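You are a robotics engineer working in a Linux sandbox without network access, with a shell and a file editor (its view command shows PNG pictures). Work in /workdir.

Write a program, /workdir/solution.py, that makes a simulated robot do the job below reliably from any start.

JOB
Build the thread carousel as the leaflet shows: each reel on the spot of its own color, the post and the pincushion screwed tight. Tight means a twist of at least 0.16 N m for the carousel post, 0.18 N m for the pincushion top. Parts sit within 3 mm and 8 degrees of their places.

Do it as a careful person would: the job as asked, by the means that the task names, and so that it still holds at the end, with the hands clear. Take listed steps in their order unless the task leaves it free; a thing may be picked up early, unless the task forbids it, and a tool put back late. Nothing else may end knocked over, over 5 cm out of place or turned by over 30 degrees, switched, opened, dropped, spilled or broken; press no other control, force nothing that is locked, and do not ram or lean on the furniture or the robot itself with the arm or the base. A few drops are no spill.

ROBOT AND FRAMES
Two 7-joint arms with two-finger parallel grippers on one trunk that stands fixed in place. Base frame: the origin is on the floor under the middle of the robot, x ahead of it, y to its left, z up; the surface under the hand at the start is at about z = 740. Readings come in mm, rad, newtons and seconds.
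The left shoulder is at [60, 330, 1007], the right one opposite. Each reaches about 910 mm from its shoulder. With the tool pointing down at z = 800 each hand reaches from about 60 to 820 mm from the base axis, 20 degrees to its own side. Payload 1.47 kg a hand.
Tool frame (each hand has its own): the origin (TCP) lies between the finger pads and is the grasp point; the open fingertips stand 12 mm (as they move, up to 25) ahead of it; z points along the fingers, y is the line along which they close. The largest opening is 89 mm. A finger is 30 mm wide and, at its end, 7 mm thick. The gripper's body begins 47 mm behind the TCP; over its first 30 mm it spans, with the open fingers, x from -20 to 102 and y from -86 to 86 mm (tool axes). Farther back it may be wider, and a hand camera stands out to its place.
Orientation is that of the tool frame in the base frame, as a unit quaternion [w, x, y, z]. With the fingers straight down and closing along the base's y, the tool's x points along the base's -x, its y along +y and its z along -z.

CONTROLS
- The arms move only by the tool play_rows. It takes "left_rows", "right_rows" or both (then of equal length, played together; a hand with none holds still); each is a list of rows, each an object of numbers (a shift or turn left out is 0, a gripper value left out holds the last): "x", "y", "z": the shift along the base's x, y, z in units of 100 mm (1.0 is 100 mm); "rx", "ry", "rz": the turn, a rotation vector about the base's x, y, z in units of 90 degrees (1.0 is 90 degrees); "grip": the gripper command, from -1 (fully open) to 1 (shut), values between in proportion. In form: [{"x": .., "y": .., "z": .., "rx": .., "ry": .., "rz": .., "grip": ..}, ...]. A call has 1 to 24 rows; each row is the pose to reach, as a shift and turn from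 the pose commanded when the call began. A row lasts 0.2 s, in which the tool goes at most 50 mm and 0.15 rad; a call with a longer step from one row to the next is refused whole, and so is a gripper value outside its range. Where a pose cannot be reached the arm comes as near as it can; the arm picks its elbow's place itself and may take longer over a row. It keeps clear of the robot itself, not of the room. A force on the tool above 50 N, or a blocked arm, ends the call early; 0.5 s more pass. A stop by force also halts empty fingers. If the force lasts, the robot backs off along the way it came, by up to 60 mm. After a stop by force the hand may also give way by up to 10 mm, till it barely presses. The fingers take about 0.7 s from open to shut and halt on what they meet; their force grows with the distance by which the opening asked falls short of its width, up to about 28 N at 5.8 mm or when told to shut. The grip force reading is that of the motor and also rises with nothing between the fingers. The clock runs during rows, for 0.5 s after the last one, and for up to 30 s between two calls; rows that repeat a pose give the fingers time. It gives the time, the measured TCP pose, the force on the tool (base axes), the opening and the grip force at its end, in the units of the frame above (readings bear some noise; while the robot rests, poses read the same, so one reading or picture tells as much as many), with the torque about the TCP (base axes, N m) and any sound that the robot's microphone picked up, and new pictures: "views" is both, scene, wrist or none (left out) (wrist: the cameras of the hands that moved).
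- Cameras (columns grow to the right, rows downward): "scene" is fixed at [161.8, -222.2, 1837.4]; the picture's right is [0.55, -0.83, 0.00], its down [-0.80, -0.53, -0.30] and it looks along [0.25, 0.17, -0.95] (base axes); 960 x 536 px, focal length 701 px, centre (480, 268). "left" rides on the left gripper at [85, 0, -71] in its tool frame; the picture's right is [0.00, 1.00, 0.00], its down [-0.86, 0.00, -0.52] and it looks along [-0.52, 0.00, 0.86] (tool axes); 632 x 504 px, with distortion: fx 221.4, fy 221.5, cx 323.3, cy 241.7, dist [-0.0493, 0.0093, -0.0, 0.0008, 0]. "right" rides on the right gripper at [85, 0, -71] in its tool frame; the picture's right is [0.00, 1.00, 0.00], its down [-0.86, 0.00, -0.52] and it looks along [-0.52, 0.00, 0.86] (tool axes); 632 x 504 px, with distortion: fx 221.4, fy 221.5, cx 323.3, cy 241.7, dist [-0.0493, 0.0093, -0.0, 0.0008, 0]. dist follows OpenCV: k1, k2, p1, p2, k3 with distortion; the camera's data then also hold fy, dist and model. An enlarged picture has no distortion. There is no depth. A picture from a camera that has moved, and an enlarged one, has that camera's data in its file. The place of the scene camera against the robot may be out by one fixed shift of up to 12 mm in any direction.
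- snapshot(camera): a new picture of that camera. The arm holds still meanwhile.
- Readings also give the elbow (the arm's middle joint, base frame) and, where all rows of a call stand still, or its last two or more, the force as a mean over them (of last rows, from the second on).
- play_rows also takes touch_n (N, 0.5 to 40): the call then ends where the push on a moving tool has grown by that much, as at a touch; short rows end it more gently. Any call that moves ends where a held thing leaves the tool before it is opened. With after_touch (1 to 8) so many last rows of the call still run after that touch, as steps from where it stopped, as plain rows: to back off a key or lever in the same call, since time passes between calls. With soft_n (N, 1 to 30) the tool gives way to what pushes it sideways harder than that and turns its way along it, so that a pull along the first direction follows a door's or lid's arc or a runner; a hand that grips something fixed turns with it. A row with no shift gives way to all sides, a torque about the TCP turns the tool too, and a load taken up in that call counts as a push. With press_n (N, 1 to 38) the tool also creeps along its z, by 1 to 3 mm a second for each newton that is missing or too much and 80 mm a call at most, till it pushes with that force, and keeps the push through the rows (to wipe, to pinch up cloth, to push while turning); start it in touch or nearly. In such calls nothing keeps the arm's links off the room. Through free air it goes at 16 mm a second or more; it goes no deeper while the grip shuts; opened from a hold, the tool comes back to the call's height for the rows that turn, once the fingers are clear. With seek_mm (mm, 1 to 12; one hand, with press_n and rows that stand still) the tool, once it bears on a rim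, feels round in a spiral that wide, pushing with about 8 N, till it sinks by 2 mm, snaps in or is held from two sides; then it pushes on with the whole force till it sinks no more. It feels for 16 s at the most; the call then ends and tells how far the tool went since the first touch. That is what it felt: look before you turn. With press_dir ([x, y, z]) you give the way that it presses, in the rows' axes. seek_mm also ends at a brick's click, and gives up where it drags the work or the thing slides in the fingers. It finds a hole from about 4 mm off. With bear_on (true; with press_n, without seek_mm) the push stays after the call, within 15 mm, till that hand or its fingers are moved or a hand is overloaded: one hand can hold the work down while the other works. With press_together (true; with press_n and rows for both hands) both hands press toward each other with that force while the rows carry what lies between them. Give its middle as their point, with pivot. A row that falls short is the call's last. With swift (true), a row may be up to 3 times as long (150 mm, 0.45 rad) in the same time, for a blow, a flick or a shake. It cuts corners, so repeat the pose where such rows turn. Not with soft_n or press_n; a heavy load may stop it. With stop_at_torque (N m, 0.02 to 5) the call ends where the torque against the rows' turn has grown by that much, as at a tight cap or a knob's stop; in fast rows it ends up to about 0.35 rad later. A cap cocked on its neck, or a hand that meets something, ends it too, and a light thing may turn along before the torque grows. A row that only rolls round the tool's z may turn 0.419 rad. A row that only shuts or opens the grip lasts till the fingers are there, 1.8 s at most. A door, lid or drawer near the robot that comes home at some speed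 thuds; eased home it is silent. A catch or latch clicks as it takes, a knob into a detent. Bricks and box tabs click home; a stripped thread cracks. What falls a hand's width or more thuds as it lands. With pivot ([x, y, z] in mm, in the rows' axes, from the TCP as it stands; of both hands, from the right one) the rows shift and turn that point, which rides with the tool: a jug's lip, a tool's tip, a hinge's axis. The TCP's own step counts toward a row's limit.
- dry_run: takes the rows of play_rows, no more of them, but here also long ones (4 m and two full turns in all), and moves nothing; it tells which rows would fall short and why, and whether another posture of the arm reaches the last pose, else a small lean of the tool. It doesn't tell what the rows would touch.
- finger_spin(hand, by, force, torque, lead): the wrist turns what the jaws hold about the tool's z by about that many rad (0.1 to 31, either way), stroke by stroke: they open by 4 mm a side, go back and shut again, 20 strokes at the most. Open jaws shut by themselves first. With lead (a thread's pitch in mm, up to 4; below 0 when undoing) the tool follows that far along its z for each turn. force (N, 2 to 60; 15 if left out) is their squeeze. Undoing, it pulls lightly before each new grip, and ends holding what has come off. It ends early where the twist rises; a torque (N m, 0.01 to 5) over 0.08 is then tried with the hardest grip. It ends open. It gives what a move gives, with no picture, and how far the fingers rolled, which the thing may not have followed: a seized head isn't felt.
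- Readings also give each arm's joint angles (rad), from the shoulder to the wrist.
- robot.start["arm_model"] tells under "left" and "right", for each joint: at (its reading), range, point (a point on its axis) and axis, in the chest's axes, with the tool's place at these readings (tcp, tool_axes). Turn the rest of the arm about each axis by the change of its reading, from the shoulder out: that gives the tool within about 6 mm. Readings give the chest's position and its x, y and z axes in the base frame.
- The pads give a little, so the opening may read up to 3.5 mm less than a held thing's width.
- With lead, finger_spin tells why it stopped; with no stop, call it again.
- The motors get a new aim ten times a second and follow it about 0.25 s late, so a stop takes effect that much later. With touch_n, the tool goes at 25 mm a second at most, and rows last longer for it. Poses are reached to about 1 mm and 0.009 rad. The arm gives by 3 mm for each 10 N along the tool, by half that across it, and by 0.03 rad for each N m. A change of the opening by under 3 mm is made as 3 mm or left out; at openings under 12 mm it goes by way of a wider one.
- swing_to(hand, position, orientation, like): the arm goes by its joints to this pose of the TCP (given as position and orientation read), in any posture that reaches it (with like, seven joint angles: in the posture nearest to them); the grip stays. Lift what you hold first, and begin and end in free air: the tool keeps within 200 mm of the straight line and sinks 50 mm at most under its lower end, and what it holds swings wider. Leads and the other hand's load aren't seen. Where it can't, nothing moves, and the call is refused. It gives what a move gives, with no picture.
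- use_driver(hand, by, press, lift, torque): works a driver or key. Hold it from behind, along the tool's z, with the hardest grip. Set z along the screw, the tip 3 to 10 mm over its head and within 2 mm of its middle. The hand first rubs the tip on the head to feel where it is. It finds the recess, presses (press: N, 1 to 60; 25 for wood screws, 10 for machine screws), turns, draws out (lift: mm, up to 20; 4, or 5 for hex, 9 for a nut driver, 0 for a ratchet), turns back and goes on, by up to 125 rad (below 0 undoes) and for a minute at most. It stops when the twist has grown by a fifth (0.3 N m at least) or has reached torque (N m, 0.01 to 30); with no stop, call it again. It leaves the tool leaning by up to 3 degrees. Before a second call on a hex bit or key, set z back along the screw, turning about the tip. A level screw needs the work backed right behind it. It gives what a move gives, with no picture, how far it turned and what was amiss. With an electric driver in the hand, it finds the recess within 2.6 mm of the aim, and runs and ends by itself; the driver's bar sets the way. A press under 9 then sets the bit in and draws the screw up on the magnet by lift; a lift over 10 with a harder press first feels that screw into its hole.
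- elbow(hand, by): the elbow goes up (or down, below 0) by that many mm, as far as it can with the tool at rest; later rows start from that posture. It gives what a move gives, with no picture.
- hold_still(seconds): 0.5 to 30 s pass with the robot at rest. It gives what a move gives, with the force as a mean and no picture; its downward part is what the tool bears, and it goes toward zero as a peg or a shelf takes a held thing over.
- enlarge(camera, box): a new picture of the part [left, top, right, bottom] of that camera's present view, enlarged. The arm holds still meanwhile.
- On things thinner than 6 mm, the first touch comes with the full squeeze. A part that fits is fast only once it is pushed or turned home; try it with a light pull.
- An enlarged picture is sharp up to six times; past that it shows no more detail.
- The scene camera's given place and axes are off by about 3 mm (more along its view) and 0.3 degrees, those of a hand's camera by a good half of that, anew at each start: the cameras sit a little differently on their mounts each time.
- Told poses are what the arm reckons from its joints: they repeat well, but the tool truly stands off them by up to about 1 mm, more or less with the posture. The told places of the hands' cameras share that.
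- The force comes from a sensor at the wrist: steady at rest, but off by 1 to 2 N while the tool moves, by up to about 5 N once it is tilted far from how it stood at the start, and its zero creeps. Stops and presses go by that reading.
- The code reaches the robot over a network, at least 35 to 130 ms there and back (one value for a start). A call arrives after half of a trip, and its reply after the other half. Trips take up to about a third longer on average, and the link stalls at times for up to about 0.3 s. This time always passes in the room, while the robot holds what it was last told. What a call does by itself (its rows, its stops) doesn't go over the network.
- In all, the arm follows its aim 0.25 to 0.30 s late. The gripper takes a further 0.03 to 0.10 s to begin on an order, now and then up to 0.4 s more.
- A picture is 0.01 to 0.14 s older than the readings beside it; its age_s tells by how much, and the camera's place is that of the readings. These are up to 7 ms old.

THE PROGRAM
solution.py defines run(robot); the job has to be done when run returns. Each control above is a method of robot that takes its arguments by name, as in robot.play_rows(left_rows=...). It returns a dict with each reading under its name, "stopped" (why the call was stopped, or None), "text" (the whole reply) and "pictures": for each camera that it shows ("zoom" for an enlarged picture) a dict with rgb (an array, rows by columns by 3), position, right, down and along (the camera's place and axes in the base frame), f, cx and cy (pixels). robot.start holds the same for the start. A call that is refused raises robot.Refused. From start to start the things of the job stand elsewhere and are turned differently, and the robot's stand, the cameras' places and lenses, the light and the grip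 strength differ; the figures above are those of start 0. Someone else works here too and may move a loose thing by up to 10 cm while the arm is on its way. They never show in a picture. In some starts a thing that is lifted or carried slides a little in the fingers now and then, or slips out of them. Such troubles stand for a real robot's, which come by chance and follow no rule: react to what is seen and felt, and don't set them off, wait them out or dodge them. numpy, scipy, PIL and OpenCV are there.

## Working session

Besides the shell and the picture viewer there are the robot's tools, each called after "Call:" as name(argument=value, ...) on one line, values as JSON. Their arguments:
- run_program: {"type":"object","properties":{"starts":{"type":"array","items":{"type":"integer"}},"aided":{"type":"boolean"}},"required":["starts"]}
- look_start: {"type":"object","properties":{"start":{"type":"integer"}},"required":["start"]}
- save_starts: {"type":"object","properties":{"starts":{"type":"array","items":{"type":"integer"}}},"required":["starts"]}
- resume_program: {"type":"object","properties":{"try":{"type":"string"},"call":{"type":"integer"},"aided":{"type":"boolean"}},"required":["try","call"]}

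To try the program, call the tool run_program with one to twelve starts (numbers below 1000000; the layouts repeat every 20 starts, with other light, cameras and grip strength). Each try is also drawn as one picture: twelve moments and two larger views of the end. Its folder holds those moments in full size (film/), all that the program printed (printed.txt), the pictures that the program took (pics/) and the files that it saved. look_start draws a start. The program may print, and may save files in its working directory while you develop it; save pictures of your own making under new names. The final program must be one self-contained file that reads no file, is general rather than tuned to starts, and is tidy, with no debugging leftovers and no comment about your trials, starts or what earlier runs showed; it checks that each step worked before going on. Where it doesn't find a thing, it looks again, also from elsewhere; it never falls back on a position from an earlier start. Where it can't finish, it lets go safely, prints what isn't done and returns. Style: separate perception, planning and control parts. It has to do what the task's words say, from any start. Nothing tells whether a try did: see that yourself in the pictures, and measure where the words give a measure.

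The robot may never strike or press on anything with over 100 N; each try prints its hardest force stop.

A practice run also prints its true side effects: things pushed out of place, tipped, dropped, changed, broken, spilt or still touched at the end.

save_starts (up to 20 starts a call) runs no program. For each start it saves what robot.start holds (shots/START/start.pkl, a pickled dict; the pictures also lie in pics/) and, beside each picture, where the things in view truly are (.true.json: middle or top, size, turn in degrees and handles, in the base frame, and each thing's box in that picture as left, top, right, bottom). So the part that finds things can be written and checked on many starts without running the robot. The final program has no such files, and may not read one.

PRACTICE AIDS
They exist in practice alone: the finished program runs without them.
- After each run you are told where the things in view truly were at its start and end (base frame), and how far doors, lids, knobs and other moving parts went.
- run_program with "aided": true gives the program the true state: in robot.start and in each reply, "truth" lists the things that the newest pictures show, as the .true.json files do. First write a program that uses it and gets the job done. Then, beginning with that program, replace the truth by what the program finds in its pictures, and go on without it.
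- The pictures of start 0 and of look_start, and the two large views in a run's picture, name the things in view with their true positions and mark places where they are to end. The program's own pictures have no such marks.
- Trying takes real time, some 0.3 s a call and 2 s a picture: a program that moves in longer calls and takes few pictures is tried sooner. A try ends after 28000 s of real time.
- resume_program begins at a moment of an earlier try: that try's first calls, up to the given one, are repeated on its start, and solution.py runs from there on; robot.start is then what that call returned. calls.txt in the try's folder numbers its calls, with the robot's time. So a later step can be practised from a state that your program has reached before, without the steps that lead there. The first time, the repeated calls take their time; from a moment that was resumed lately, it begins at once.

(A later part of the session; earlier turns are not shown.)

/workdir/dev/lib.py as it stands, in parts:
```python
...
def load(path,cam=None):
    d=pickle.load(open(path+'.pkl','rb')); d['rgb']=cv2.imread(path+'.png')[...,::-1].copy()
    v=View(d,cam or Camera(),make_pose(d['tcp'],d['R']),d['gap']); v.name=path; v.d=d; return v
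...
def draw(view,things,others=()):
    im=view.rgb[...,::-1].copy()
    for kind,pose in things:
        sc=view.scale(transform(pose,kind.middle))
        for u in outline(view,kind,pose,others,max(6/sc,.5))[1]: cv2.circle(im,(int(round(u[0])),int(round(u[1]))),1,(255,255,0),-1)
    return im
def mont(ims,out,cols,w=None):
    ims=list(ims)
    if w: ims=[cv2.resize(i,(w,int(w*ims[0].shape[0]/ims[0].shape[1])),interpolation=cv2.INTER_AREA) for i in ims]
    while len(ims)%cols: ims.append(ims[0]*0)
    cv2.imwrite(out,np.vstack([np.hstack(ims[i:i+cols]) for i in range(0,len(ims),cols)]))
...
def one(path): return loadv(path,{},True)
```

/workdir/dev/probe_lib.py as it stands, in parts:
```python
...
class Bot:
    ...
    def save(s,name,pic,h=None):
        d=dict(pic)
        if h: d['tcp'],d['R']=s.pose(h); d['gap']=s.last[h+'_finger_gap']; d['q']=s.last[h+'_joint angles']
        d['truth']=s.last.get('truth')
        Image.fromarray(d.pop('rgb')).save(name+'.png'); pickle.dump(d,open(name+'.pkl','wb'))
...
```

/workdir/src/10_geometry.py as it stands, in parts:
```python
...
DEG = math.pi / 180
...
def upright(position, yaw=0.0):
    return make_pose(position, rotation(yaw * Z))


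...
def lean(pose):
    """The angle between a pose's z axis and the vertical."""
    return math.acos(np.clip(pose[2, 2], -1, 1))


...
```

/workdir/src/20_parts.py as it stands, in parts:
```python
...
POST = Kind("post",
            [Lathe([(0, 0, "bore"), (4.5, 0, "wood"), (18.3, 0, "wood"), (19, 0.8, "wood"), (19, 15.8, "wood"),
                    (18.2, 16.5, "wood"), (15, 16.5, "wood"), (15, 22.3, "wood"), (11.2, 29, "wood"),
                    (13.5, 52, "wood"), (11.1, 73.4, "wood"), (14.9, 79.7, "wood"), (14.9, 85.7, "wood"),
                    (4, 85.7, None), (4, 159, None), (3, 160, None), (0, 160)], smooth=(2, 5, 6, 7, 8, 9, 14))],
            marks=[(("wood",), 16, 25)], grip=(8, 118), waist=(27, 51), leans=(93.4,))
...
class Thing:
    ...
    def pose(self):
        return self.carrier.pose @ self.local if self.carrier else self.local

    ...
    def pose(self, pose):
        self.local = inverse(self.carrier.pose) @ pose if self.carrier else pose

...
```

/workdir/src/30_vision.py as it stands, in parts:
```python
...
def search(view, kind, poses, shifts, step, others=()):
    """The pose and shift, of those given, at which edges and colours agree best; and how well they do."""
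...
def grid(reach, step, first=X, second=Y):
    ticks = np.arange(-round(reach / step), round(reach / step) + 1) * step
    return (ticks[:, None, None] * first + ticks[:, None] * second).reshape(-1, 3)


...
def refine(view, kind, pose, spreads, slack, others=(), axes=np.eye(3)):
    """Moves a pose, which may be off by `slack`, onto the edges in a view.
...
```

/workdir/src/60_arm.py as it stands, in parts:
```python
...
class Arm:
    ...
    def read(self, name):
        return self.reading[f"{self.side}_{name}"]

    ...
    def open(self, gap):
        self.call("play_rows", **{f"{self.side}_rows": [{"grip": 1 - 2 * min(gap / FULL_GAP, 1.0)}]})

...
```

```bash
cd /workdir && cut -c1-420 runs/009_start0/printed.txt | grep -v '^ *$' ; echo ======; cut -c1-900 runs/009_start1/printed.txt | grep -v '^ *$' | sed 2d
```

```text
stock 30.031131744384766 [] [674.68 -53.35 740.  ] 217.76219016705318 ['teal', 'blue', 'purple', 'pink', 'red', 'orange', 'yellow', 'green']
[('base', [424.0, -52.0], 0.69), ('upper tier', [458.0, -277.0], 0.88), ('post', [571.0, -413.0], 0.7), ('pincushion', [454.0, 346.0], 0.75), ('tape measure', [528.0, -526.0], 0.71), ('ribbon roll', [413.0, -527.0], 0.82), ('blue reel', [417.0, 110.0], 0.88), ('green reel', [489.0, 244.0], 0.83), ('yellow reel', [596.0, -5.0], 0.83), ('red reel', [307.0, 147.0], 0.79), ('pink reel', [390.0, 203.0], 0.77), ('orange re
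calibrated left [-1.6   0.73  1.21] [-0.06  0.    0.02] [425.19 -50.35 740.29] 0.11385478109445746
calibrated right [ 1.05 -2.27 -1.27] [ 0.06 -0.01 -0.06] [425.35 -49.91 739.87] 0.11289684411956383
[(0.5585053606381855, 0), (0.7853981633974483, 0)] [True, True]
found post v030 [ 644.86 -439.41  759.83] [0.15 3.5  0.46] 0.54 0.60
grip post 26.8 27.3 [0.6, 0.4, 0.9]
took 109.6 [590.3, -417.1, 770.5] F [0.6, 0.4, 0.9] T [0.02, 0.13, -0.02] gap 26.8 27.3 None q7 1.723 0.29
lifted 110.5 [590.0, -416.5, 810.5] F [0.5, 0.0, -0.2] T [0.01, 0.11, -0.02] gap 26.8 28.0 None q7 1.555 0.3
held loose post v031 [-1.61 -0.08  1.56] [ 0.03 -0.85 -0.34] 0.71 0.44
held firm post v031 [-0.23 -0.32  0.09] [ 0.   -0.03 -0.52] 0.61 0.43
spot [ 570. -405.  740.] 0
Traceback (most recent call last):
  File "solution.py", line 1322, in run
    _run(robot)
    ~~~~^^^^^^^
  File "solution.py", line 1284, in run
    h.travel(shifted(p@inverse(post.local),25*Z)); state(a,'over spot'); h.weigh_up_load()
                     ^
UnboundLocalError: cannot access local variable 'p' where it is not associated with a value
======
stock 30.07774066925049 [] [634.32 -41.08 740.  ] 205.67156274315295 ['blue', 'purple', 'pink', 'red', 'orange', 'yellow', 'green', 'teal']
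calibrated left [-1.27 -1.1  -2.83] [-0.15  0.07  0.  ] [425.23   0.63 740.45] 0.22822501967748512
calibrated right [-0.68 -1.93 -1.7 ] [0.01 0.09 0.01] [425.17  -0.27 739.81] 0.07855181361369142
[(0.7853981633974483, 0), (0.5585053606381855, 0), (0.5585053606381855, 1)] [True, True, False]
found post v030 [ 507.19 -401.62  759.85] [0.11 2.14 0.63] 0.68 0.71
grip post 26.1 25.9 [0.2, 0.0, 0.1]
took 106.3 [443.4, -406.4, 769.4] F [0.2, 0.0, 0.1] T [-0.02, 0.01, -0.01] gap 26.1 25.9 None q7 0.944 -0.46
lifted 107.3 [443.6, -406.6, 809.6] F [0.0, 0.1, -0.8] T [-0.02, 0.01, -0.01] gap 26.1 25.9 None q7 0.911 -0.46
held loose post v031 [-0.47 -0.06 -0.21] [ 0.01  0.41 -0.08] 0.76 0.51
held firm post v031 [-0.59 -0.06  0.01] [ 0.   -0.01 -0.09] 0.80 0.51
spot [ 375. -450.  740.] 17
over spot 113.2 [387.4, -444.3, 827.3] F [0.0, 0.2, -0.9] T [-0.01, -0.01, 0.01] gap 26.1 26.0 None q7 0.07 -0.54
held loose post v032 [0.01 0.1  0.95] [-0.04  0.76  0.19] 0.76 0.52
held firm post v032 [ 0.08  0.12 -0.05] [-0.    0.02  0.25] 0.80 0.56
down 116.3 [386.9, -444.3, 802.2] F [0.0, 0.1, 0.3] T [-0.04, 0.0, 0.0] gap 26.1 25.4 stopped in row 6 (right hand): the force on the tool changed by as much as was asked; the commanded pose now lies on the row's line, as far along as the tool got q7 0.094 -0.54
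[ 374.54 -450.18  739.32] 0.09956485694828623
free 118.9 [386.7, -443.8, 966.9] F [0.1, -0.1, -0.2] T [-0.01, 0.03, -0.02] gap 35.9 0.0 None q7 -0.091 -0.54
pick post right 192 0 36
found post v033 [ 376.03 -449.69  739.89] [ 1.49  0.49 -0.11] 0.75 0.77
grip post 7.4 25.8 [-0.1, 0.2, -0.1]
picked 126.9 [375.9, -449.5, 882.5] F [-0.1, 0.2, -0.1] T [0.02, -0.01, 0.0] gap 7.4 25.8 None q7 0.138 -0.57
held loose post v034 [-0.66  0.41  1.6 ] [ 0.07 -0.12  0.  ] 0.67 0.55
held firm post v034 [-0.08  0.41  0.02] [ 0.05 -0.08  0.05] 0.62 0.55
base v035 [ 0.08  0.27 -0.18] 0.9801263
pre 133.6 [424.8, 0.3, 925.5] F [0.0, 0.3, -0.7] T [-0.05, -0.01, 0.01] gap 7.4 25.7 None q7 -0.372 -0.66
touch 135.9 [424.8, -0.1, 911.6] F [-0.1, -0.4, 0.6] T [0.01, -0.03, -0.02] gap 7.4 26.0 stopped in row 9 (right hand): the force on the tool changed by as much as was asked; the commanded pose now lies on the row's line, as far along as the tool got q7 -0.351 -0.66
[-0.77 -0.44 27.76]
spin 154.3 [425.1, -0.6, 910.6] F [0.0, -0.1, 0.1] T [0.01, 0.0, 0.0] gap 14.0 0.1 None q7 2.433 2.2
time_s: 154.3|left_position: [339.9, 479.9, 999.3]|left_orientation: [0.001, 0.708, -0.706, 0.001]|left_ft_force: [0.1, 0.0, 0.2]|left_mean force: [0.08, 0.04, 0.09]|left_torque: [-0.01, 0.0, -0.01]|l ... [-84.2, 501.0, 1204.1]|right_position: [425.1, -0.6, 910.6]|right_orientation: [-0.003, 0.744, -0.669, -0.002]|right_ft_force: [0.0, -0.1, 0.1]|right_mean force: [0.02, -0.06, 0.11]|right_torque: [0.01, 0.0, 0.0]|right_finger_gap: 14.0|right_grasp_force: 0.1|right_joint angles: [2.787, -0.298, -1.979, 2.047, -0.323, 0.991, 2.433]|right_elbow: [176.0, -322.1, 1281.1]|chest position: [0.1, 0.1, 1007.0]|chest axes: [[1.0, 0.0, 0.0], [0.0, 1.0, 0.0], [0.0, 0.0, 1.0]]|fingers rolled: 6.004|strokes: 3 ['stopped', 'text',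 'time_s', 'chest position', 'chest axes', 'fingers rolled', 'strokes', 'truth', 'pictures']
spin 221.6 [424.9, -0.0, 905.9] F [0.1, 0.0, 0.1] T [0.0, 0.0, 0.0] gap 14.0 0.0 None q7 2.796 2.55
{'stopped': None, 'time_s': 221.6, 'fingers rolled': 19.199, 'strokes': 7}
```

View /workdir/runs/009_start1/film.png

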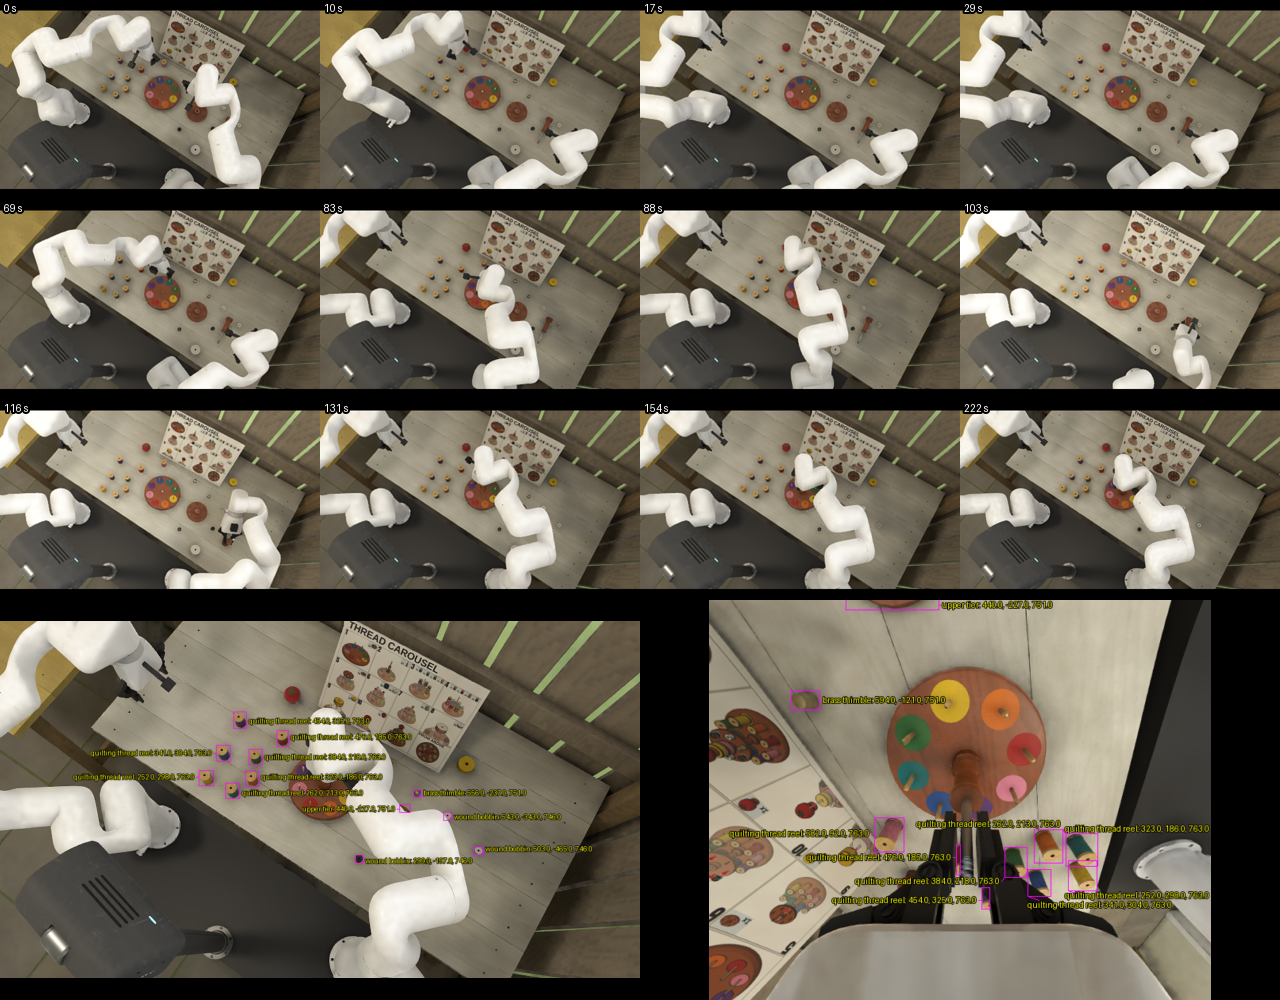

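```bash
cd /workdir && cat > dev/t_tmp.py <<'EOF'
exec(open('/workdir/dev/lib.py').read())
R='runs/009_start1'; ims=[]
for k in (30,32,34,36,37,38):
    v=one(f'{R}/v{k:03d}'); im=v.rgb[...,::-1].copy()
    if k>=36:
        p,_=search(v,POST,[upright([425.1,0,764+dz]) for dz in range(0,8)],grid(2,.5),.5)
        f=refine(v,POST,p,[.3,.3,5,.01,.01,.01],1); print(k,f.pose[:3,3],f.edges,lean(f.pose)/DEG)
    ims.append(im)
mont(ims,'tmp/m.png',3)
EOF
python dev/t_tmp.py; tail -8 runs/009_start1/calls.txt; ls runs/009_start1 | grep -v '^v0'
```

```text
36 [425.04  -0.33 767.87] 0.85385454 0.24219327795550158
37 [424.53   0.51 764.07] 0.6913016 0.30603078919257026
38 [424.81  -0.52 764.21] 0.7638124 0.2726558100939693
89 133.6 s play_rows
90 135.9 s play_rows
91 136.0 s enlarge
92 154.3 s finger_spin
93 154.4 s enlarge
94 221.6 s finger_spin
95 221.7 s enlarge
96 221.8 s enlarge
calls.txt
film
film.png
pics
printed.txt
solution.py
```

View /workdir/tmp/m.png

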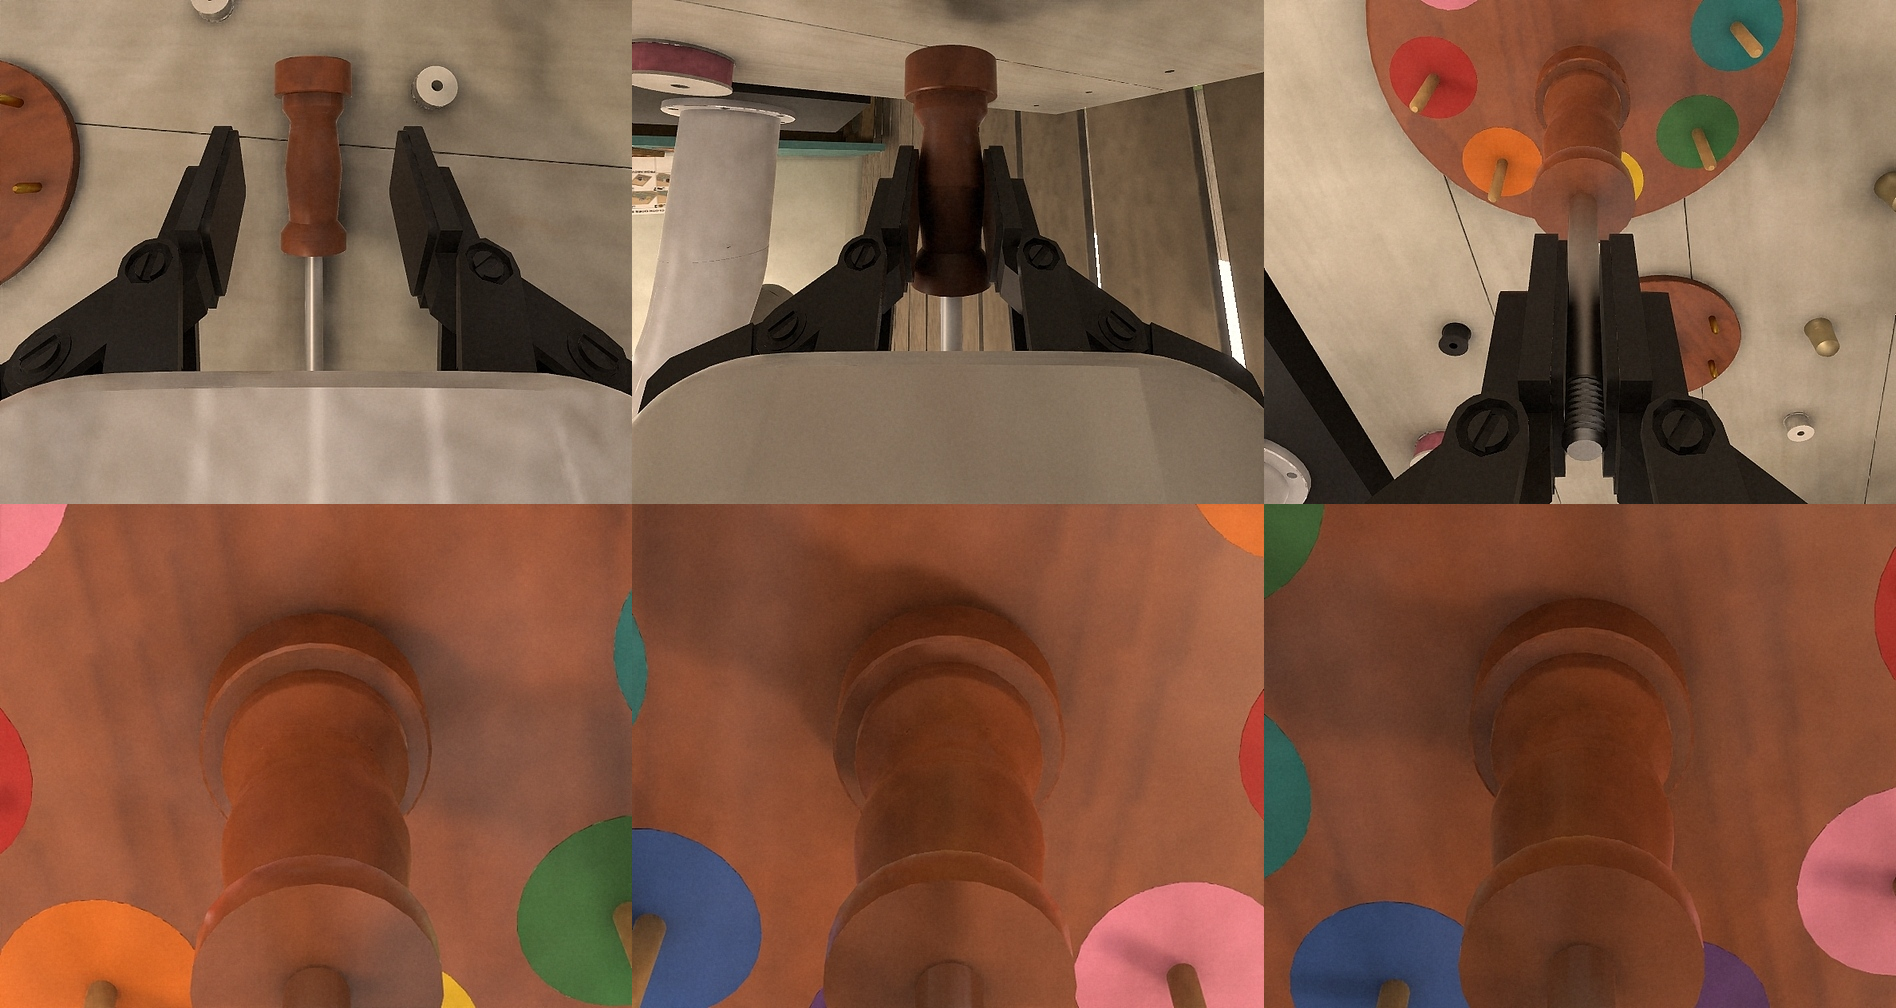

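```bash
cd /workdir && cat > solution.py <<'EOF'
import numpy as np
def run(robot):
    def show(l,r): print(l,r['time_s'],'z',r['right_position'],'F',r['right_ft_force'],'T',r['right_torque'],'gap',r['right_finger_gap'],r['right_grasp_force'],'q7',r['right_joint angles'][6],(r['stopped'] or '')[:150])
    k=1/(np.pi/2)
    def roll(a,**kw):
        n=int(np.ceil(abs(a)/.39)); return robot.play_rows(right_rows=[{'rz':-a*k*(i+1)/n} for i in range(n)],**kw)
    show('start',robot.start)
    for i in range(5): show('r',roll(.55,press_n=4))
    show('open',robot.play_rows(right_rows=[{'grip':.6}])); show('back',roll(-2.4)); show('back',roll(-2.4)); show('shut',robot.play_rows(right_rows=[{'grip':1}]))
    for i in range(9): show('r',roll(.55,press_n=4))
    show('open',robot.play_rows(right_rows=[{'grip':.6}])); show('back',roll(-2.4)); show('shut',robot.play_rows(right_rows=[{'grip':1}]))
    for i in range(8): show('s',roll(.1))
    show('t',roll(1.0,stop_at_torque=.25))
    r=robot.finger_spin(hand='right',by=3,force=60,torque=.25,lead=2); show('spin',r); print({k:v for k,v in r.items() if not k.startswith(('left_','right_','text','pictures','truth','chest'))})
    r=robot.finger_spin(hand='right',by=3,force=60,torque=.05); show('spin',r); print({k:v for k,v in r.items() if not k.startswith(('left_','right_','text','pictures','truth','chest'))})
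    print(' '*3000)
EOF
```

```text
(no output)
```

Call:
resume_program(try="009_start1", call=90, aided=true)

```text
start 1: the program ran to its end; ended at 219 s after 32 calls; force stops 0; side effects: none; picture: runs/010_start1/film.png
truly, at the start (base frame, mm): quilting thread reel middle [476.0, 185.0, 763.0], turned -138.0 degrees; quilting thread reel middle [323.0, 186.0, 763.0], turned -102.0 degrees; quilting thread reel middle [252.0, 298.0, 763.0], turned 42.0 degrees; quilting thread reel middle [384.0, 218.0, 763.0], turned 149.0 degrees; quilting thread reel middle [262.0, 213.0, 763.0], turned 123.0 degrees; quilting thread reel middle [341.0, 304.0, 763.0], turned 173.0 degrees; quilting thread reel middle [454.0, 325.0, 763.0], turned 139.0 degrees; quilting thread reel middle [582.0, 92.0, 763.0], turned 118.0 degrees; upper tier middle [440.0, -227.0, 751.0], turned 116.0 degrees; brass thimble middle [556.0, -237.0, 751.0], turned 132.0 degrees; wound bobbin middle [503.0, -465.0, 746.0], turned -143.0 degrees; wound bobbin middle [299.0, -197.0, 746.0], turned 107.0 degrees; brass thimble middle [594.0, -121.0, 751.0], turned 27.0 degrees; wound bobbin middle [543.0, -343.0, 746.0], turned 166.0 degrees; wound bobbin middle [406.0, -351.0, 746.0], turned 153.0 degrees; ribbon roll middle [251.0, -330.0, 750.0], turned -111.0 degrees
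truly, at the end (base frame, mm): quilting thread reel middle [476.0, 185.0, 763.0], turned -138.0 degrees; quilting thread reel middle [323.0, 186.0, 763.0], turned -102.0 degrees; quilting thread reel middle [252.0, 298.0, 763.0], turned 42.0 degrees; quilting thread reel middle [384.0, 218.0, 763.0], turned 149.0 degrees; quilting thread reel middle [262.0, 213.0, 763.0], turned 123.0 degrees; quilting thread reel middle [341.0, 304.0, 763.0], turned 173.0 degrees; quilting thread reel middle [454.0, 325.0, 763.0], turned 139.0 degrees; quilting thread reel middle [582.0, 92.0, 763.0], turned 118.0 degrees; upper tier middle [440.0, -227.0, 751.0], turned 116.0 degrees; brass thimble middle [556.0, -237.0, 751.0], turned 132.0 degrees; wound bobbin middle [503.0, -465.0, 746.0], turned -143.0 degrees; wound bobbin middle [299.0, -197.0, 746.0], turned 107.0 degrees; brass thimble middle [594.0, -121.0, 751.0], turned 27.0 degrees; wound bobbin middle [543.0, -343.0, 746.0], turned 166.0 degrees; wound bobbin middle [406.0, -351.0, 746.0], turned 153.0 degrees; ribbon roll middle [251.0, -330.0, 750.0], turned -111.0 degrees
```

```bash
cd /workdir && grep -v '^ *$' runs/010_start1/printed.txt | cut -c1-260
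```

```text
start 135.9 z [424.8, 0.1, 911.5] F [-0.1, -0.4, 0.6] T [0.01, -0.03, -0.02] gap 7.4 26.0 q7 -0.351 stopped in row 9 (right hand): the force on the tool changed by as much as was asked; the commanded pose now lies on the row's line, as far along as t
r 136.9 z [424.9, 0.1, 911.4] F [-1.5, -2.2, 5.1] T [-0.1, 0.04, 0.04] gap 7.4 25.2 q7 0.147 
r 137.9 z [424.9, -0.1, 911.3] F [-0.3, -1.1, 3.1] T [-0.02, 0.01, 0.04] gap 7.4 25.8 q7 0.665 
r 138.9 z [424.9, -0.2, 911.2] F [-0.3, -0.6, 2.9] T [-0.03, 0.02, 0.03] gap 7.4 26.0 q7 1.194 
r 139.8 z [424.9, -0.3, 911.0] F [-0.5, -0.8, 3.1] T [-0.03, 0.0, 0.04] gap 7.4 25.9 q7 1.724 
r 140.8 z [424.9, -0.3, 911.1] F [-0.4, -0.4, 2.9] T [-0.02, 0.02, 0.04] gap 7.4 25.6 q7 2.262 
open 141.8 z [424.9, 0.5, 909.2] F [0.0, 0.0, 0.1] T [-0.01, 0.0, 0.0] gap 17.9 0.1 q7 2.265 
back 143.8 z [424.7, 0.6, 910.0] F [-0.2, 0.3, 0.2] T [-0.04, -0.02, 0.0] gap 17.9 0.0 q7 0.234 
back 145.9 z [425.1, 0.6, 909.5] F [-0.2, 0.2, -0.2] T [-0.05, -0.05, 0.0] gap 17.9 0.0 q7 -1.984 
shut 146.9 z [425.1, -0.1, 909.8] F [0.0, -0.3, 0.1] T [-0.02, -0.02, -0.02] gap 8.2 26.1 q7 -1.981 
r 147.9 z [425.2, -0.2, 909.7] F [-1.1, -2.5, 6.0] T [-0.06, 0.0, 0.03] gap 8.2 26.1 q7 -1.47 
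r 148.8 z [425.1, -0.4, 909.5] F [-0.9, -2.4, 4.7] T [-0.04, -0.02, 0.04] gap 8.2 25.8 q7 -0.958 
r 149.8 z [425.0, -0.5, 909.4] F [-0.9, -1.5, 4.3] T [-0.02, 0.0, 0.04] gap 7.4 25.5 q7 -0.463 
r 150.8 z [424.8, -0.6, 909.3] F [-0.9, -0.7, 2.6] T [-0.04, -0.02, 0.01] gap 7.4 26.1 q7 0.028 
r 151.8 z [424.7, -0.2, 908.8] F [-3.0, -2.8, 6.0] T [0.01, 0.07, 0.04] gap 7.4 25.8 q7 0.506 
r 152.8 z [424.6, -0.2, 908.7] F [-1.3, -1.4, 5.4] T [-0.02, 0.04, 0.02] gap 7.4 26.0 q7 0.976 
r 153.8 z [424.7, -0.1, 908.6] F [-0.7, -0.4, 2.6] T [-0.04, 0.02, 0.04] gap 7.4 26.0 q7 1.45 
r 154.8 z [424.7, -0.0, 908.4] F [-0.7, -1.0, 2.7] T [-0.08, 0.0, 0.04] gap 7.4 25.7 q7 1.951 
r 155.7 z [424.9, 0.1, 908.3] F [-1.0, -0.3, 3.2] T [-0.04, -0.02, 0.02] gap 7.4 25.6 q7 2.464 
open 156.7 z [424.6, 0.0, 907.3] F [-0.1, -0.2, 0.0] T [0.03, -0.02, 0.0] gap 17.9 0.0 q7 2.466 
back 158.7 z [425.1, 0.8, 907.8] F [0.1, -0.1, 0.2] T [0.03, -0.01, 0.0] gap 17.9 0.0 q7 0.391 
shut 159.7 z [425.4, 0.5, 907.2] F [0.7, 0.1, 0.0] T [0.0, -0.01, 0.02] gap 8.2 25.6 q7 0.387 
s 160.5 z [425.4, 0.4, 907.2] F [0.5, 0.6, 0.4] T [0.0, -0.04, 0.02] gap 8.2 26.0 q7 0.482 
s 161.3 z [425.5, 0.3, 907.2] F [2.4, 1.5, 0.0] T [-0.02, 0.0, 0.03] gap 8.2 25.6 q7 0.562 
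s 162.1 z [425.5, 0.2, 907.2] F [2.3, 1.7, 0.0] T [0.01, -0.02, 0.03] gap 8.2 25.9 q7 0.656 
s 162.8 z [425.5, 0.1, 907.1] F [2.7, 2.1, 0.2] T [0.02, -0.04, 0.03] gap 8.2 25.8 q7 0.738 
s 163.6 z [425.6, 0.1, 907.1] F [0.6, 0.2, 0.1] T [-0.05, -0.01, 0.01] gap 8.2 25.7 q7 0.822 
s 164.4 z [425.8, -0.0, 907.1] F [0.5, 0.7, 0.4] T [0.03, -0.05, 0.01] gap 8.2 26.0 q7 0.911 
s 165.2 z [425.7, 0.1, 907.1] F [0.9, -0.2, 0.0] T [0.04, 0.01, 0.02] gap 8.2 26.3 q7 0.995 
s 166.0 z [425.6, 0.1, 907.1] F [3.1, -0.5, -0.1] T [-0.05, -0.02, 0.03] gap 8.2 25.8 q7 1.091 
t 167.2 z [425.4, -0.7, 906.7] F [2.1, -1.7, -0.1] T [-0.01, -0.04, 0.02] gap 8.2 26.1 q7 1.958 
spin 190.7 z [424.7, 0.0, 906.3] F [0.1, 0.1, -0.1] T [-0.02, 0.01, 0.0] gap 14.0 0.0 q7 1.894 
{'stopped': None, 'time_s': 190.7, 'fingers rolled': 3.002, 'strokes': 3}
spin 219.2 z [424.6, -0.7, 906.1] F [-0.1, 0.2, 0.0] T [-0.03, -0.02, 0.0] gap 14.0 0.0 q7 2.709 
{'stopped': None, 'time_s': 219.2, 'fingers rolled': 3.002, 'strokes': 4}
```

```bash
cd /workdir && cat > dev/t_tmp.py <<'EOF'
exec(open('/workdir/dev/lib.py').read())
R='runs/009_start1'; ims=[]
for k in (36,37,38):
    v=one(f'{R}/v{k:03d}'); print(k,v.focal,v.eye)
    best=None
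    for z in np.arange(760,770,1.):
        f=refine(v,POST,upright([425.1,-.2,z]),[.5,.5,.5,.003,.003,.01],1); print('  ',z,f.pose[:3,3],round(float(f.edges),2),end='')
        if best is None or f.edges>best.edges: best=f
    print(); ims.append(draw(v,[(POST,best.pose)]))
mont(ims,'tmp/m.png',3)
EOF
python dev/t_tmp.py; ls runs/010_start1 runs/010_start1/film
```

```text
36 1318.6 [439.87  86.41 982.56]
   760.0 [425.06  -0.34 760.11] 0.45   761.0 [425.18   0.04 760.91] 0.39   762.0 [425.1   -0.23 762.08] 0.43   763.0 [424.85  -0.95 763.28] 0.47   764.0 [424.88  -1.28 764.47] 0.75   765.0 [424.91  -1.06 765.19] 0.79   766.0 [424.97  -0.74 766.36] 0.82   767.0 [425.02  -0.52 767.08] 0.84   768.0 [425.05  -0.31 767.78] 0.83   769.0 [425.1   -0.02 768.68] 0.78
37 1318.6 [434.75 -88.15 980.94]
   760.0 [424.72  -0.49 759.85] 0.45   761.0 [424.79  -0.13 761.05] 0.4   762.0 [424.85   0.33 762.13] 0.51   763.0 [424.53   0.76 763.52] 0.67   764.0 [424.58   0.5  764.23] 0.72   765.0 [424.66   0.2  765.32] 0.75   766.0 [424.71  -0.05 766.07] 0.77   767.0 [424.74  -0.25 766.71] 0.8   768.0 [424.79  -0.52 767.55] 0.75   769.0 [424.85  -0.83 768.7 ] 0.61
38 1270.5 [403.63 -85.42 976.34]
   760.0 [425.04   0.65 760.28] 0.71   761.0 [425.06   0.3  761.36] 0.71   762.0 [424.98   0.01 762.3 ] 0.74   763.0 [424.91  -0.19 762.95] 0.75   764.0 [424.85  -0.38 763.59] 0.77   765.0 [424.73  -0.72 764.68] 0.66   766.0 [424.63  -0.97 765.59] 0.59   767.0 [424.6   -1.2  766.59] 0.54   768.0 [425.     0.08 768.19] 0.44   769.0 [424.86  -0.27 768.94] 0.42
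runs/010_start1:
calls.txt
film
film.png
printed.txt
solution.py

runs/010_start1/film:
00_0s.png
01_10s.png
02_22s.png
03_62s.png
04_78s.png
05_88s.png
06_109s.png
07_123s.png
08_139s.png
09_155s.png
10_191s.png
11_219s.png
```

View /workdir/tmp/m.png

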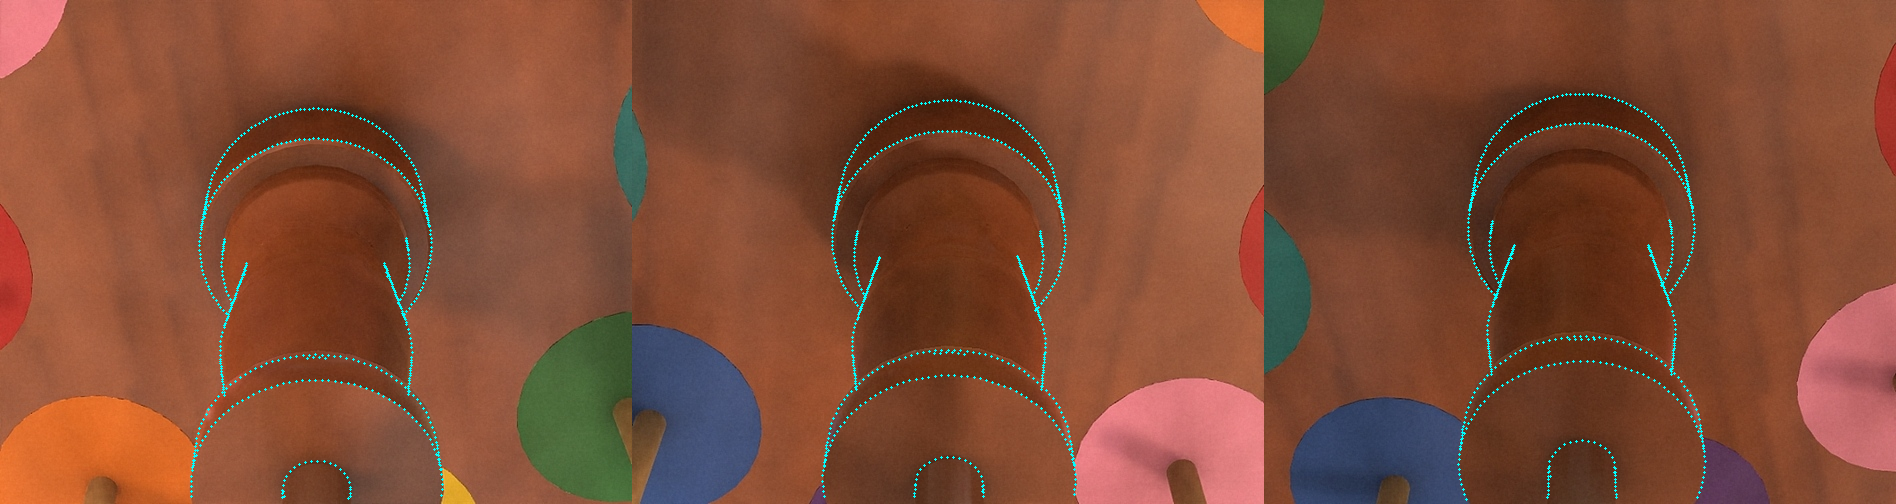

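```bash
cd /workdir && cat > solution.py <<'EOF'
import numpy as np
def run(robot):
    def show(l,r): print(l,r['time_s'],'z',r['right_position'],'F',r['right_ft_force'],'T',r['right_torque'],'gap',r['right_finger_gap'],r['right_grasp_force'],'q7',r['right_joint angles'][6],(r['stopped'] or '')[:150])
    k=1/(np.pi/2)
    def roll(a,**kw):
        n=int(np.ceil(abs(a)/.39)); return robot.play_rows(right_rows=[{'rz':-a*k*(i+1)/n} for i in range(n)],**kw)
    show('start',robot.start)
    for j in range(2):
        show('open',robot.play_rows(right_rows=[{'grip':.6}])); roll(-2.4); show('back',roll(-2.3)); show('shut',robot.play_rows(right_rows=[{'grip':1}]))
        for i in range(9): show('r',roll(.5))
    show('open',robot.play_rows(right_rows=[{'grip':.6}])); show('back',roll(-2.4))
    r=robot.finger_spin(hand='right',by=3,force=28,torque=.25,lead=1.25); show('spin',r); print({k:v for k,v in r.items() if not k.startswith(('left_','right_','text','pictures','truth','chest'))})
    print(' '*3000)
EOF
```

```text
(no output)
```

Call:
resume_program(try="009_start1", call=94, aided=true)

```text
start 1: the program ran to its end; ended at 270 s after 29 calls; force stops 0; side effects: none; picture: runs/011_start1/film.png
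truly, at the start (base frame, mm): quilting thread reel middle [476.0, 185.0, 763.0], turned -138.0 degrees; quilting thread reel middle [323.0, 186.0, 763.0], turned -102.0 degrees; quilting thread reel middle [252.0, 298.0, 763.0], turned 42.0 degrees; quilting thread reel middle [384.0, 218.0, 763.0], turned 149.0 degrees; quilting thread reel middle [262.0, 213.0, 763.0], turned 123.0 degrees; quilting thread reel middle [341.0, 304.0, 763.0], turned 173.0 degrees; quilting thread reel middle [454.0, 325.0, 763.0], turned 139.0 degrees; quilting thread reel middle [582.0, 92.0, 763.0], turned 118.0 degrees; upper tier middle [440.0, -227.0, 751.0], turned 116.0 degrees; brass thimble middle [556.0, -237.0, 751.0], turned 132.0 degrees; wound bobbin middle [503.0, -465.0, 746.0], turned -143.0 degrees; wound bobbin middle [299.0, -197.0, 746.0], turned 107.0 degrees; brass thimble middle [594.0, -121.0, 751.0], turned 27.0 degrees; wound bobbin middle [543.0, -343.0, 746.0], turned 166.0 degrees; wound bobbin middle [406.0, -351.0, 746.0], turned 153.0 degrees; ribbon roll middle [251.0, -330.0, 750.0], turned -111.0 degrees
truly, at the end (base frame, mm): quilting thread reel middle [476.0, 185.0, 763.0], turned -138.0 degrees; quilting thread reel middle [323.0, 186.0, 763.0], turned -102.0 degrees; quilting thread reel middle [252.0, 298.0, 763.0], turned 42.0 degrees; quilting thread reel middle [384.0, 218.0, 763.0], turned 149.0 degrees; quilting thread reel middle [262.0, 213.0, 763.0], turned 123.0 degrees; quilting thread reel middle [341.0, 304.0, 763.0], turned 173.0 degrees; quilting thread reel middle [454.0, 325.0, 763.0], turned 139.0 degrees; quilting thread reel middle [582.0, 92.0, 763.0], turned 118.0 degrees; upper tier middle [440.0, -227.0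, 751.0], turned 116.0 degrees; brass thimble middle [556.0, -237.0, 751.0], turned 132.0 degrees; wound bobbin middle [299.0, -197.0, 746.0], turned 107.0 degrees; brass thimble middle [594.0, -121.0, 751.0], turned 27.0 degrees; wound bobbin middle [406.0, -351.0, 746.0], turned 153.0 degrees; ribbon roll middle [251.0, -330.0, 750.0], turned -111.0 degrees; rolled tape measure middle [709.0, -312.0, 750.0], turned -15.0 degrees; carousel post middle [425.0, 0.0, 844.0], turned 116.0 degrees
```

```bash
cd /workdir && grep -v '^ *$' runs/011_start1/printed.txt | cut -c1-460
```

```text
start 221.6 z [424.8, 0.1, 906.1] F [0.1, 0.0, 0.1] T [0.0, 0.0, 0.0] gap 14.0 0.0 q7 2.796 
open 222.9 z [424.8, 0.1, 906.1] F [0.1, 0.0, 0.0] T [0.0, 0.0, 0.0] gap 17.9 0.1 q7 2.796 
back 226.8 z [424.1, 0.9, 906.2] F [0.3, 0.3, 0.1] T [-0.04, 0.03, 0.0] gap 17.9 0.1 q7 -1.407 
shut 227.8 z [424.4, 0.1, 906.2] F [-0.7, -1.1, 0.0] T [0.0, 0.01, 0.01] gap 7.4 26.1 q7 -1.408 
r 228.8 z [424.7, 0.2, 906.2] F [0.4, -1.8, 0.5] T [-0.01, -0.04, 0.0] gap 8.2 25.5 q7 -0.93 
r 229.7 z [424.6, 0.9, 906.4] F [-0.2, 2.1, -0.1] T [0.07, 0.0, -0.04] gap 8.2 26.1 q7 -0.469 
r 230.7 z [425.0, 0.6, 906.4] F [1.9, 1.8, 0.2] T [0.01, -0.03, 0.02] gap 8.2 25.7 q7 -0.005 
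r 231.7 z [424.7, 0.1, 906.4] F [1.2, -1.8, 1.0] T [-0.04, -0.03, -0.01] gap 8.2 25.5 q7 0.452 
r 232.7 z [425.1, 0.2, 906.4] F [3.1, -1.8, 0.5] T [-0.05, 0.02, 0.02] gap 8.2 25.7 q7 0.888 
r 233.7 z [424.3, 0.0, 906.4] F [0.9, -1.8, 0.6] T [-0.07, -0.01, -0.02] gap 8.2 26.1 q7 1.332 
r 234.7 z [423.9, 0.5, 906.1] F [-1.0, -2.0, 0.9] T [-0.05, 0.12, 0.01] gap 8.2 26.2 q7 1.754 
r 235.6 z [424.3, 0.7, 906.1] F [-0.1, 1.7, -0.2] T [0.01, 0.01, 0.01] gap 8.2 26.8 q7 2.183 
r 236.6 z [424.6, 0.2, 906.2] F [1.0, -1.0, 0.1] T [-0.07, 0.08, 0.01] gap 8.2 25.9 q7 2.625 
open 237.6 z [424.5, 0.3, 906.2] F [-0.1, 0.1, 0.1] T [-0.03, -0.03, 0.0] gap 17.9 0.2 q7 2.627 
back 241.4 z [424.6, 0.2, 906.9] F [0.1, 0.1, 0.0] T [-0.02, 0.0, 0.0] gap 17.9 0.1 q7 -1.595 
shut 242.4 z [424.5, -0.1, 906.8] F [-0.2, -1.1, 0.1] T [-0.02, 0.0, 0.01] gap 8.2 25.7 q7 -1.595 
r 243.4 z [424.2, 0.2, 906.8] F [-0.1, 0.6, -0.1] T [0.01, 0.01, 0.0] gap 8.2 25.8 q7 -1.124 
r 244.3 z [424.3, 0.4, 906.8] F [0.6, 0.4, 0.0] T [0.02, -0.03, 0.01] gap 8.2 25.8 q7 -0.651 
r 245.3 z [424.8, 1.2, 906.6] F [0.2, 2.1, -0.1] T [0.01, 0.01, 0.03] gap 8.2 25.9 q7 -0.194 
r 246.3 z [424.7, -0.2, 906.6] F [1.1, -1.5, 1.3] T [-0.03, 0.02, 0.01] gap 8.2 25.6 q7 0.271 
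r 247.3 z [425.7, 0.4, 906.7] F [3.6, -0.3, 0.1] T [-0.08, -0.04, 0.07] gap 8.2 26.1 q7 0.724 
r 248.4 z [424.6, 0.1, 906.6] F [1.2, -2.3, 1.2] T [-0.1, 0.0, 0.08] gap 8.2 26.0 q7 1.154 
r 249.3 z [423.5, 0.3, 906.5] F [-0.8, -1.6, 0.5] T [-0.08, 0.11, 0.05] gap 8.2 25.9 q7 1.597 
r 250.3 z [424.5, 0.1, 906.5] F [0.6, -0.7, 0.1] T [0.0, 0.09, 0.01] gap 8.2 25.8 q7 2.019 
r 251.3 z [424.6, 1.3, 906.4] F [0.0, 2.0, 0.0] T [0.05, 0.03, 0.08] gap 7.4 25.8 q7 2.445 
open 252.3 z [425.0, 0.2, 906.3] F [0.0, 0.0, 0.0] T [0.01, -0.01, 0.0] gap 17.9 0.0 q7 2.447 
back 254.3 z [424.5, 0.5, 906.5] F [-0.2, 0.1, 0.1] T [-0.01, -0.02, 0.01] gap 17.9 0.0 q7 0.358 
spin 269.9 z [425.1, -0.2, 906.2] F [-0.1, 0.0, 0.1] T [0.0, -0.02, 0.0] gap 14.0 0.1 q7 1.155 
{'stopped': None, 'time_s': 269.9, 'fingers rolled': 3.002, 'strokes': 3}
```

```bash
cd /workdir && python - <<'EOF'
from PIL import Image
a=Image.open('runs/009_start1/film.png'); b=Image.open('runs/011_start1/film.png')
M=Image.new('RGB',(1280,800)); M.paste(a.crop((0,600,1280,1000)),(0,0)); M.paste(b.crop((0,600,1280,1000)),(0,400)); M.save('tmp/m.png')
EOF
```

```text
(no output)
```

View /workdir/tmp/m.png

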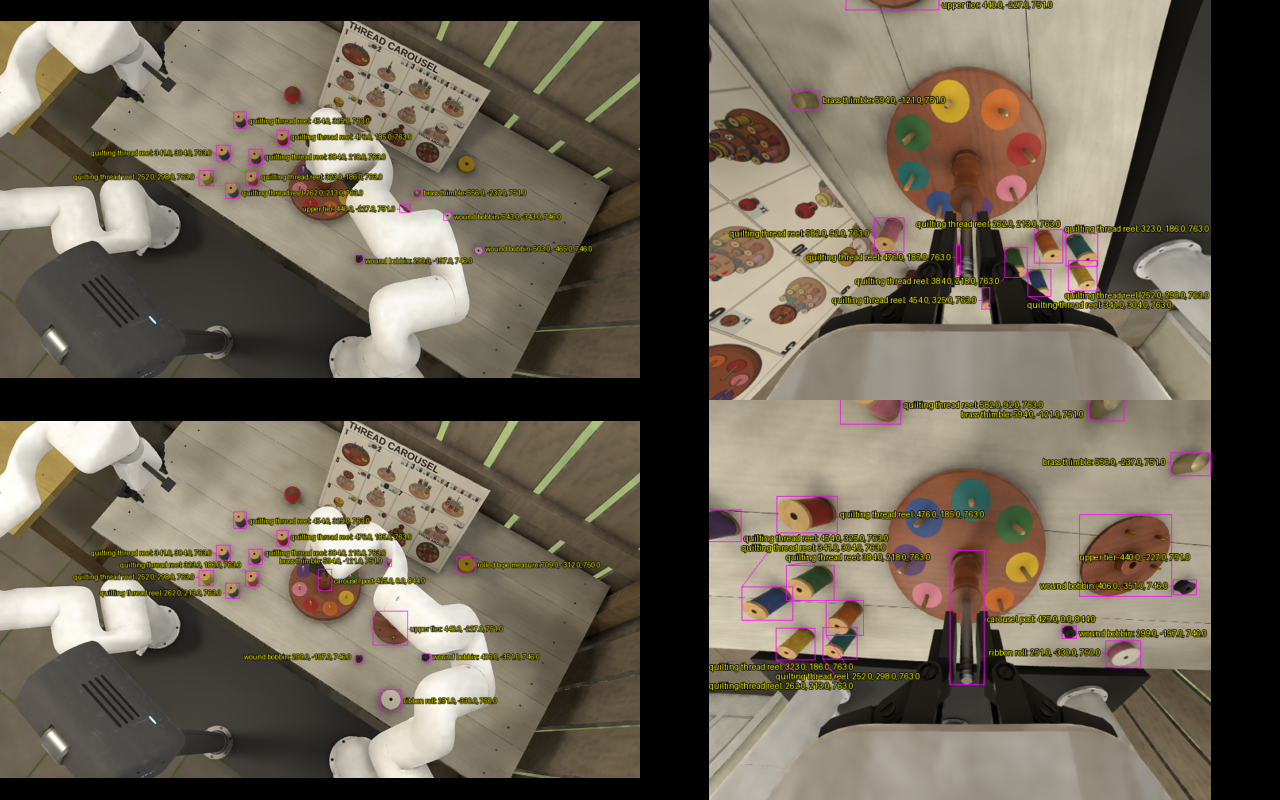

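```bash
cd /workdir && python - <<'EOF'
import pickle
for k in range(30,40):
    d=pickle.load(open(f'runs/009_start1/v{k:03d}.pkl','rb'))
    print(k,len(d['truth'] or []),[t for t in d['truth'] or [] if t['name'] not in('quilting thread reel','wound bobbin','brass thimble','upper tier','ribbon roll')])
EOF
```

```text
30 16 []
31 16 []
32 16 []
33 16 []
34 16 []
35 16 []
36 16 []
37 16 []
38 16 []
39 16 []
```

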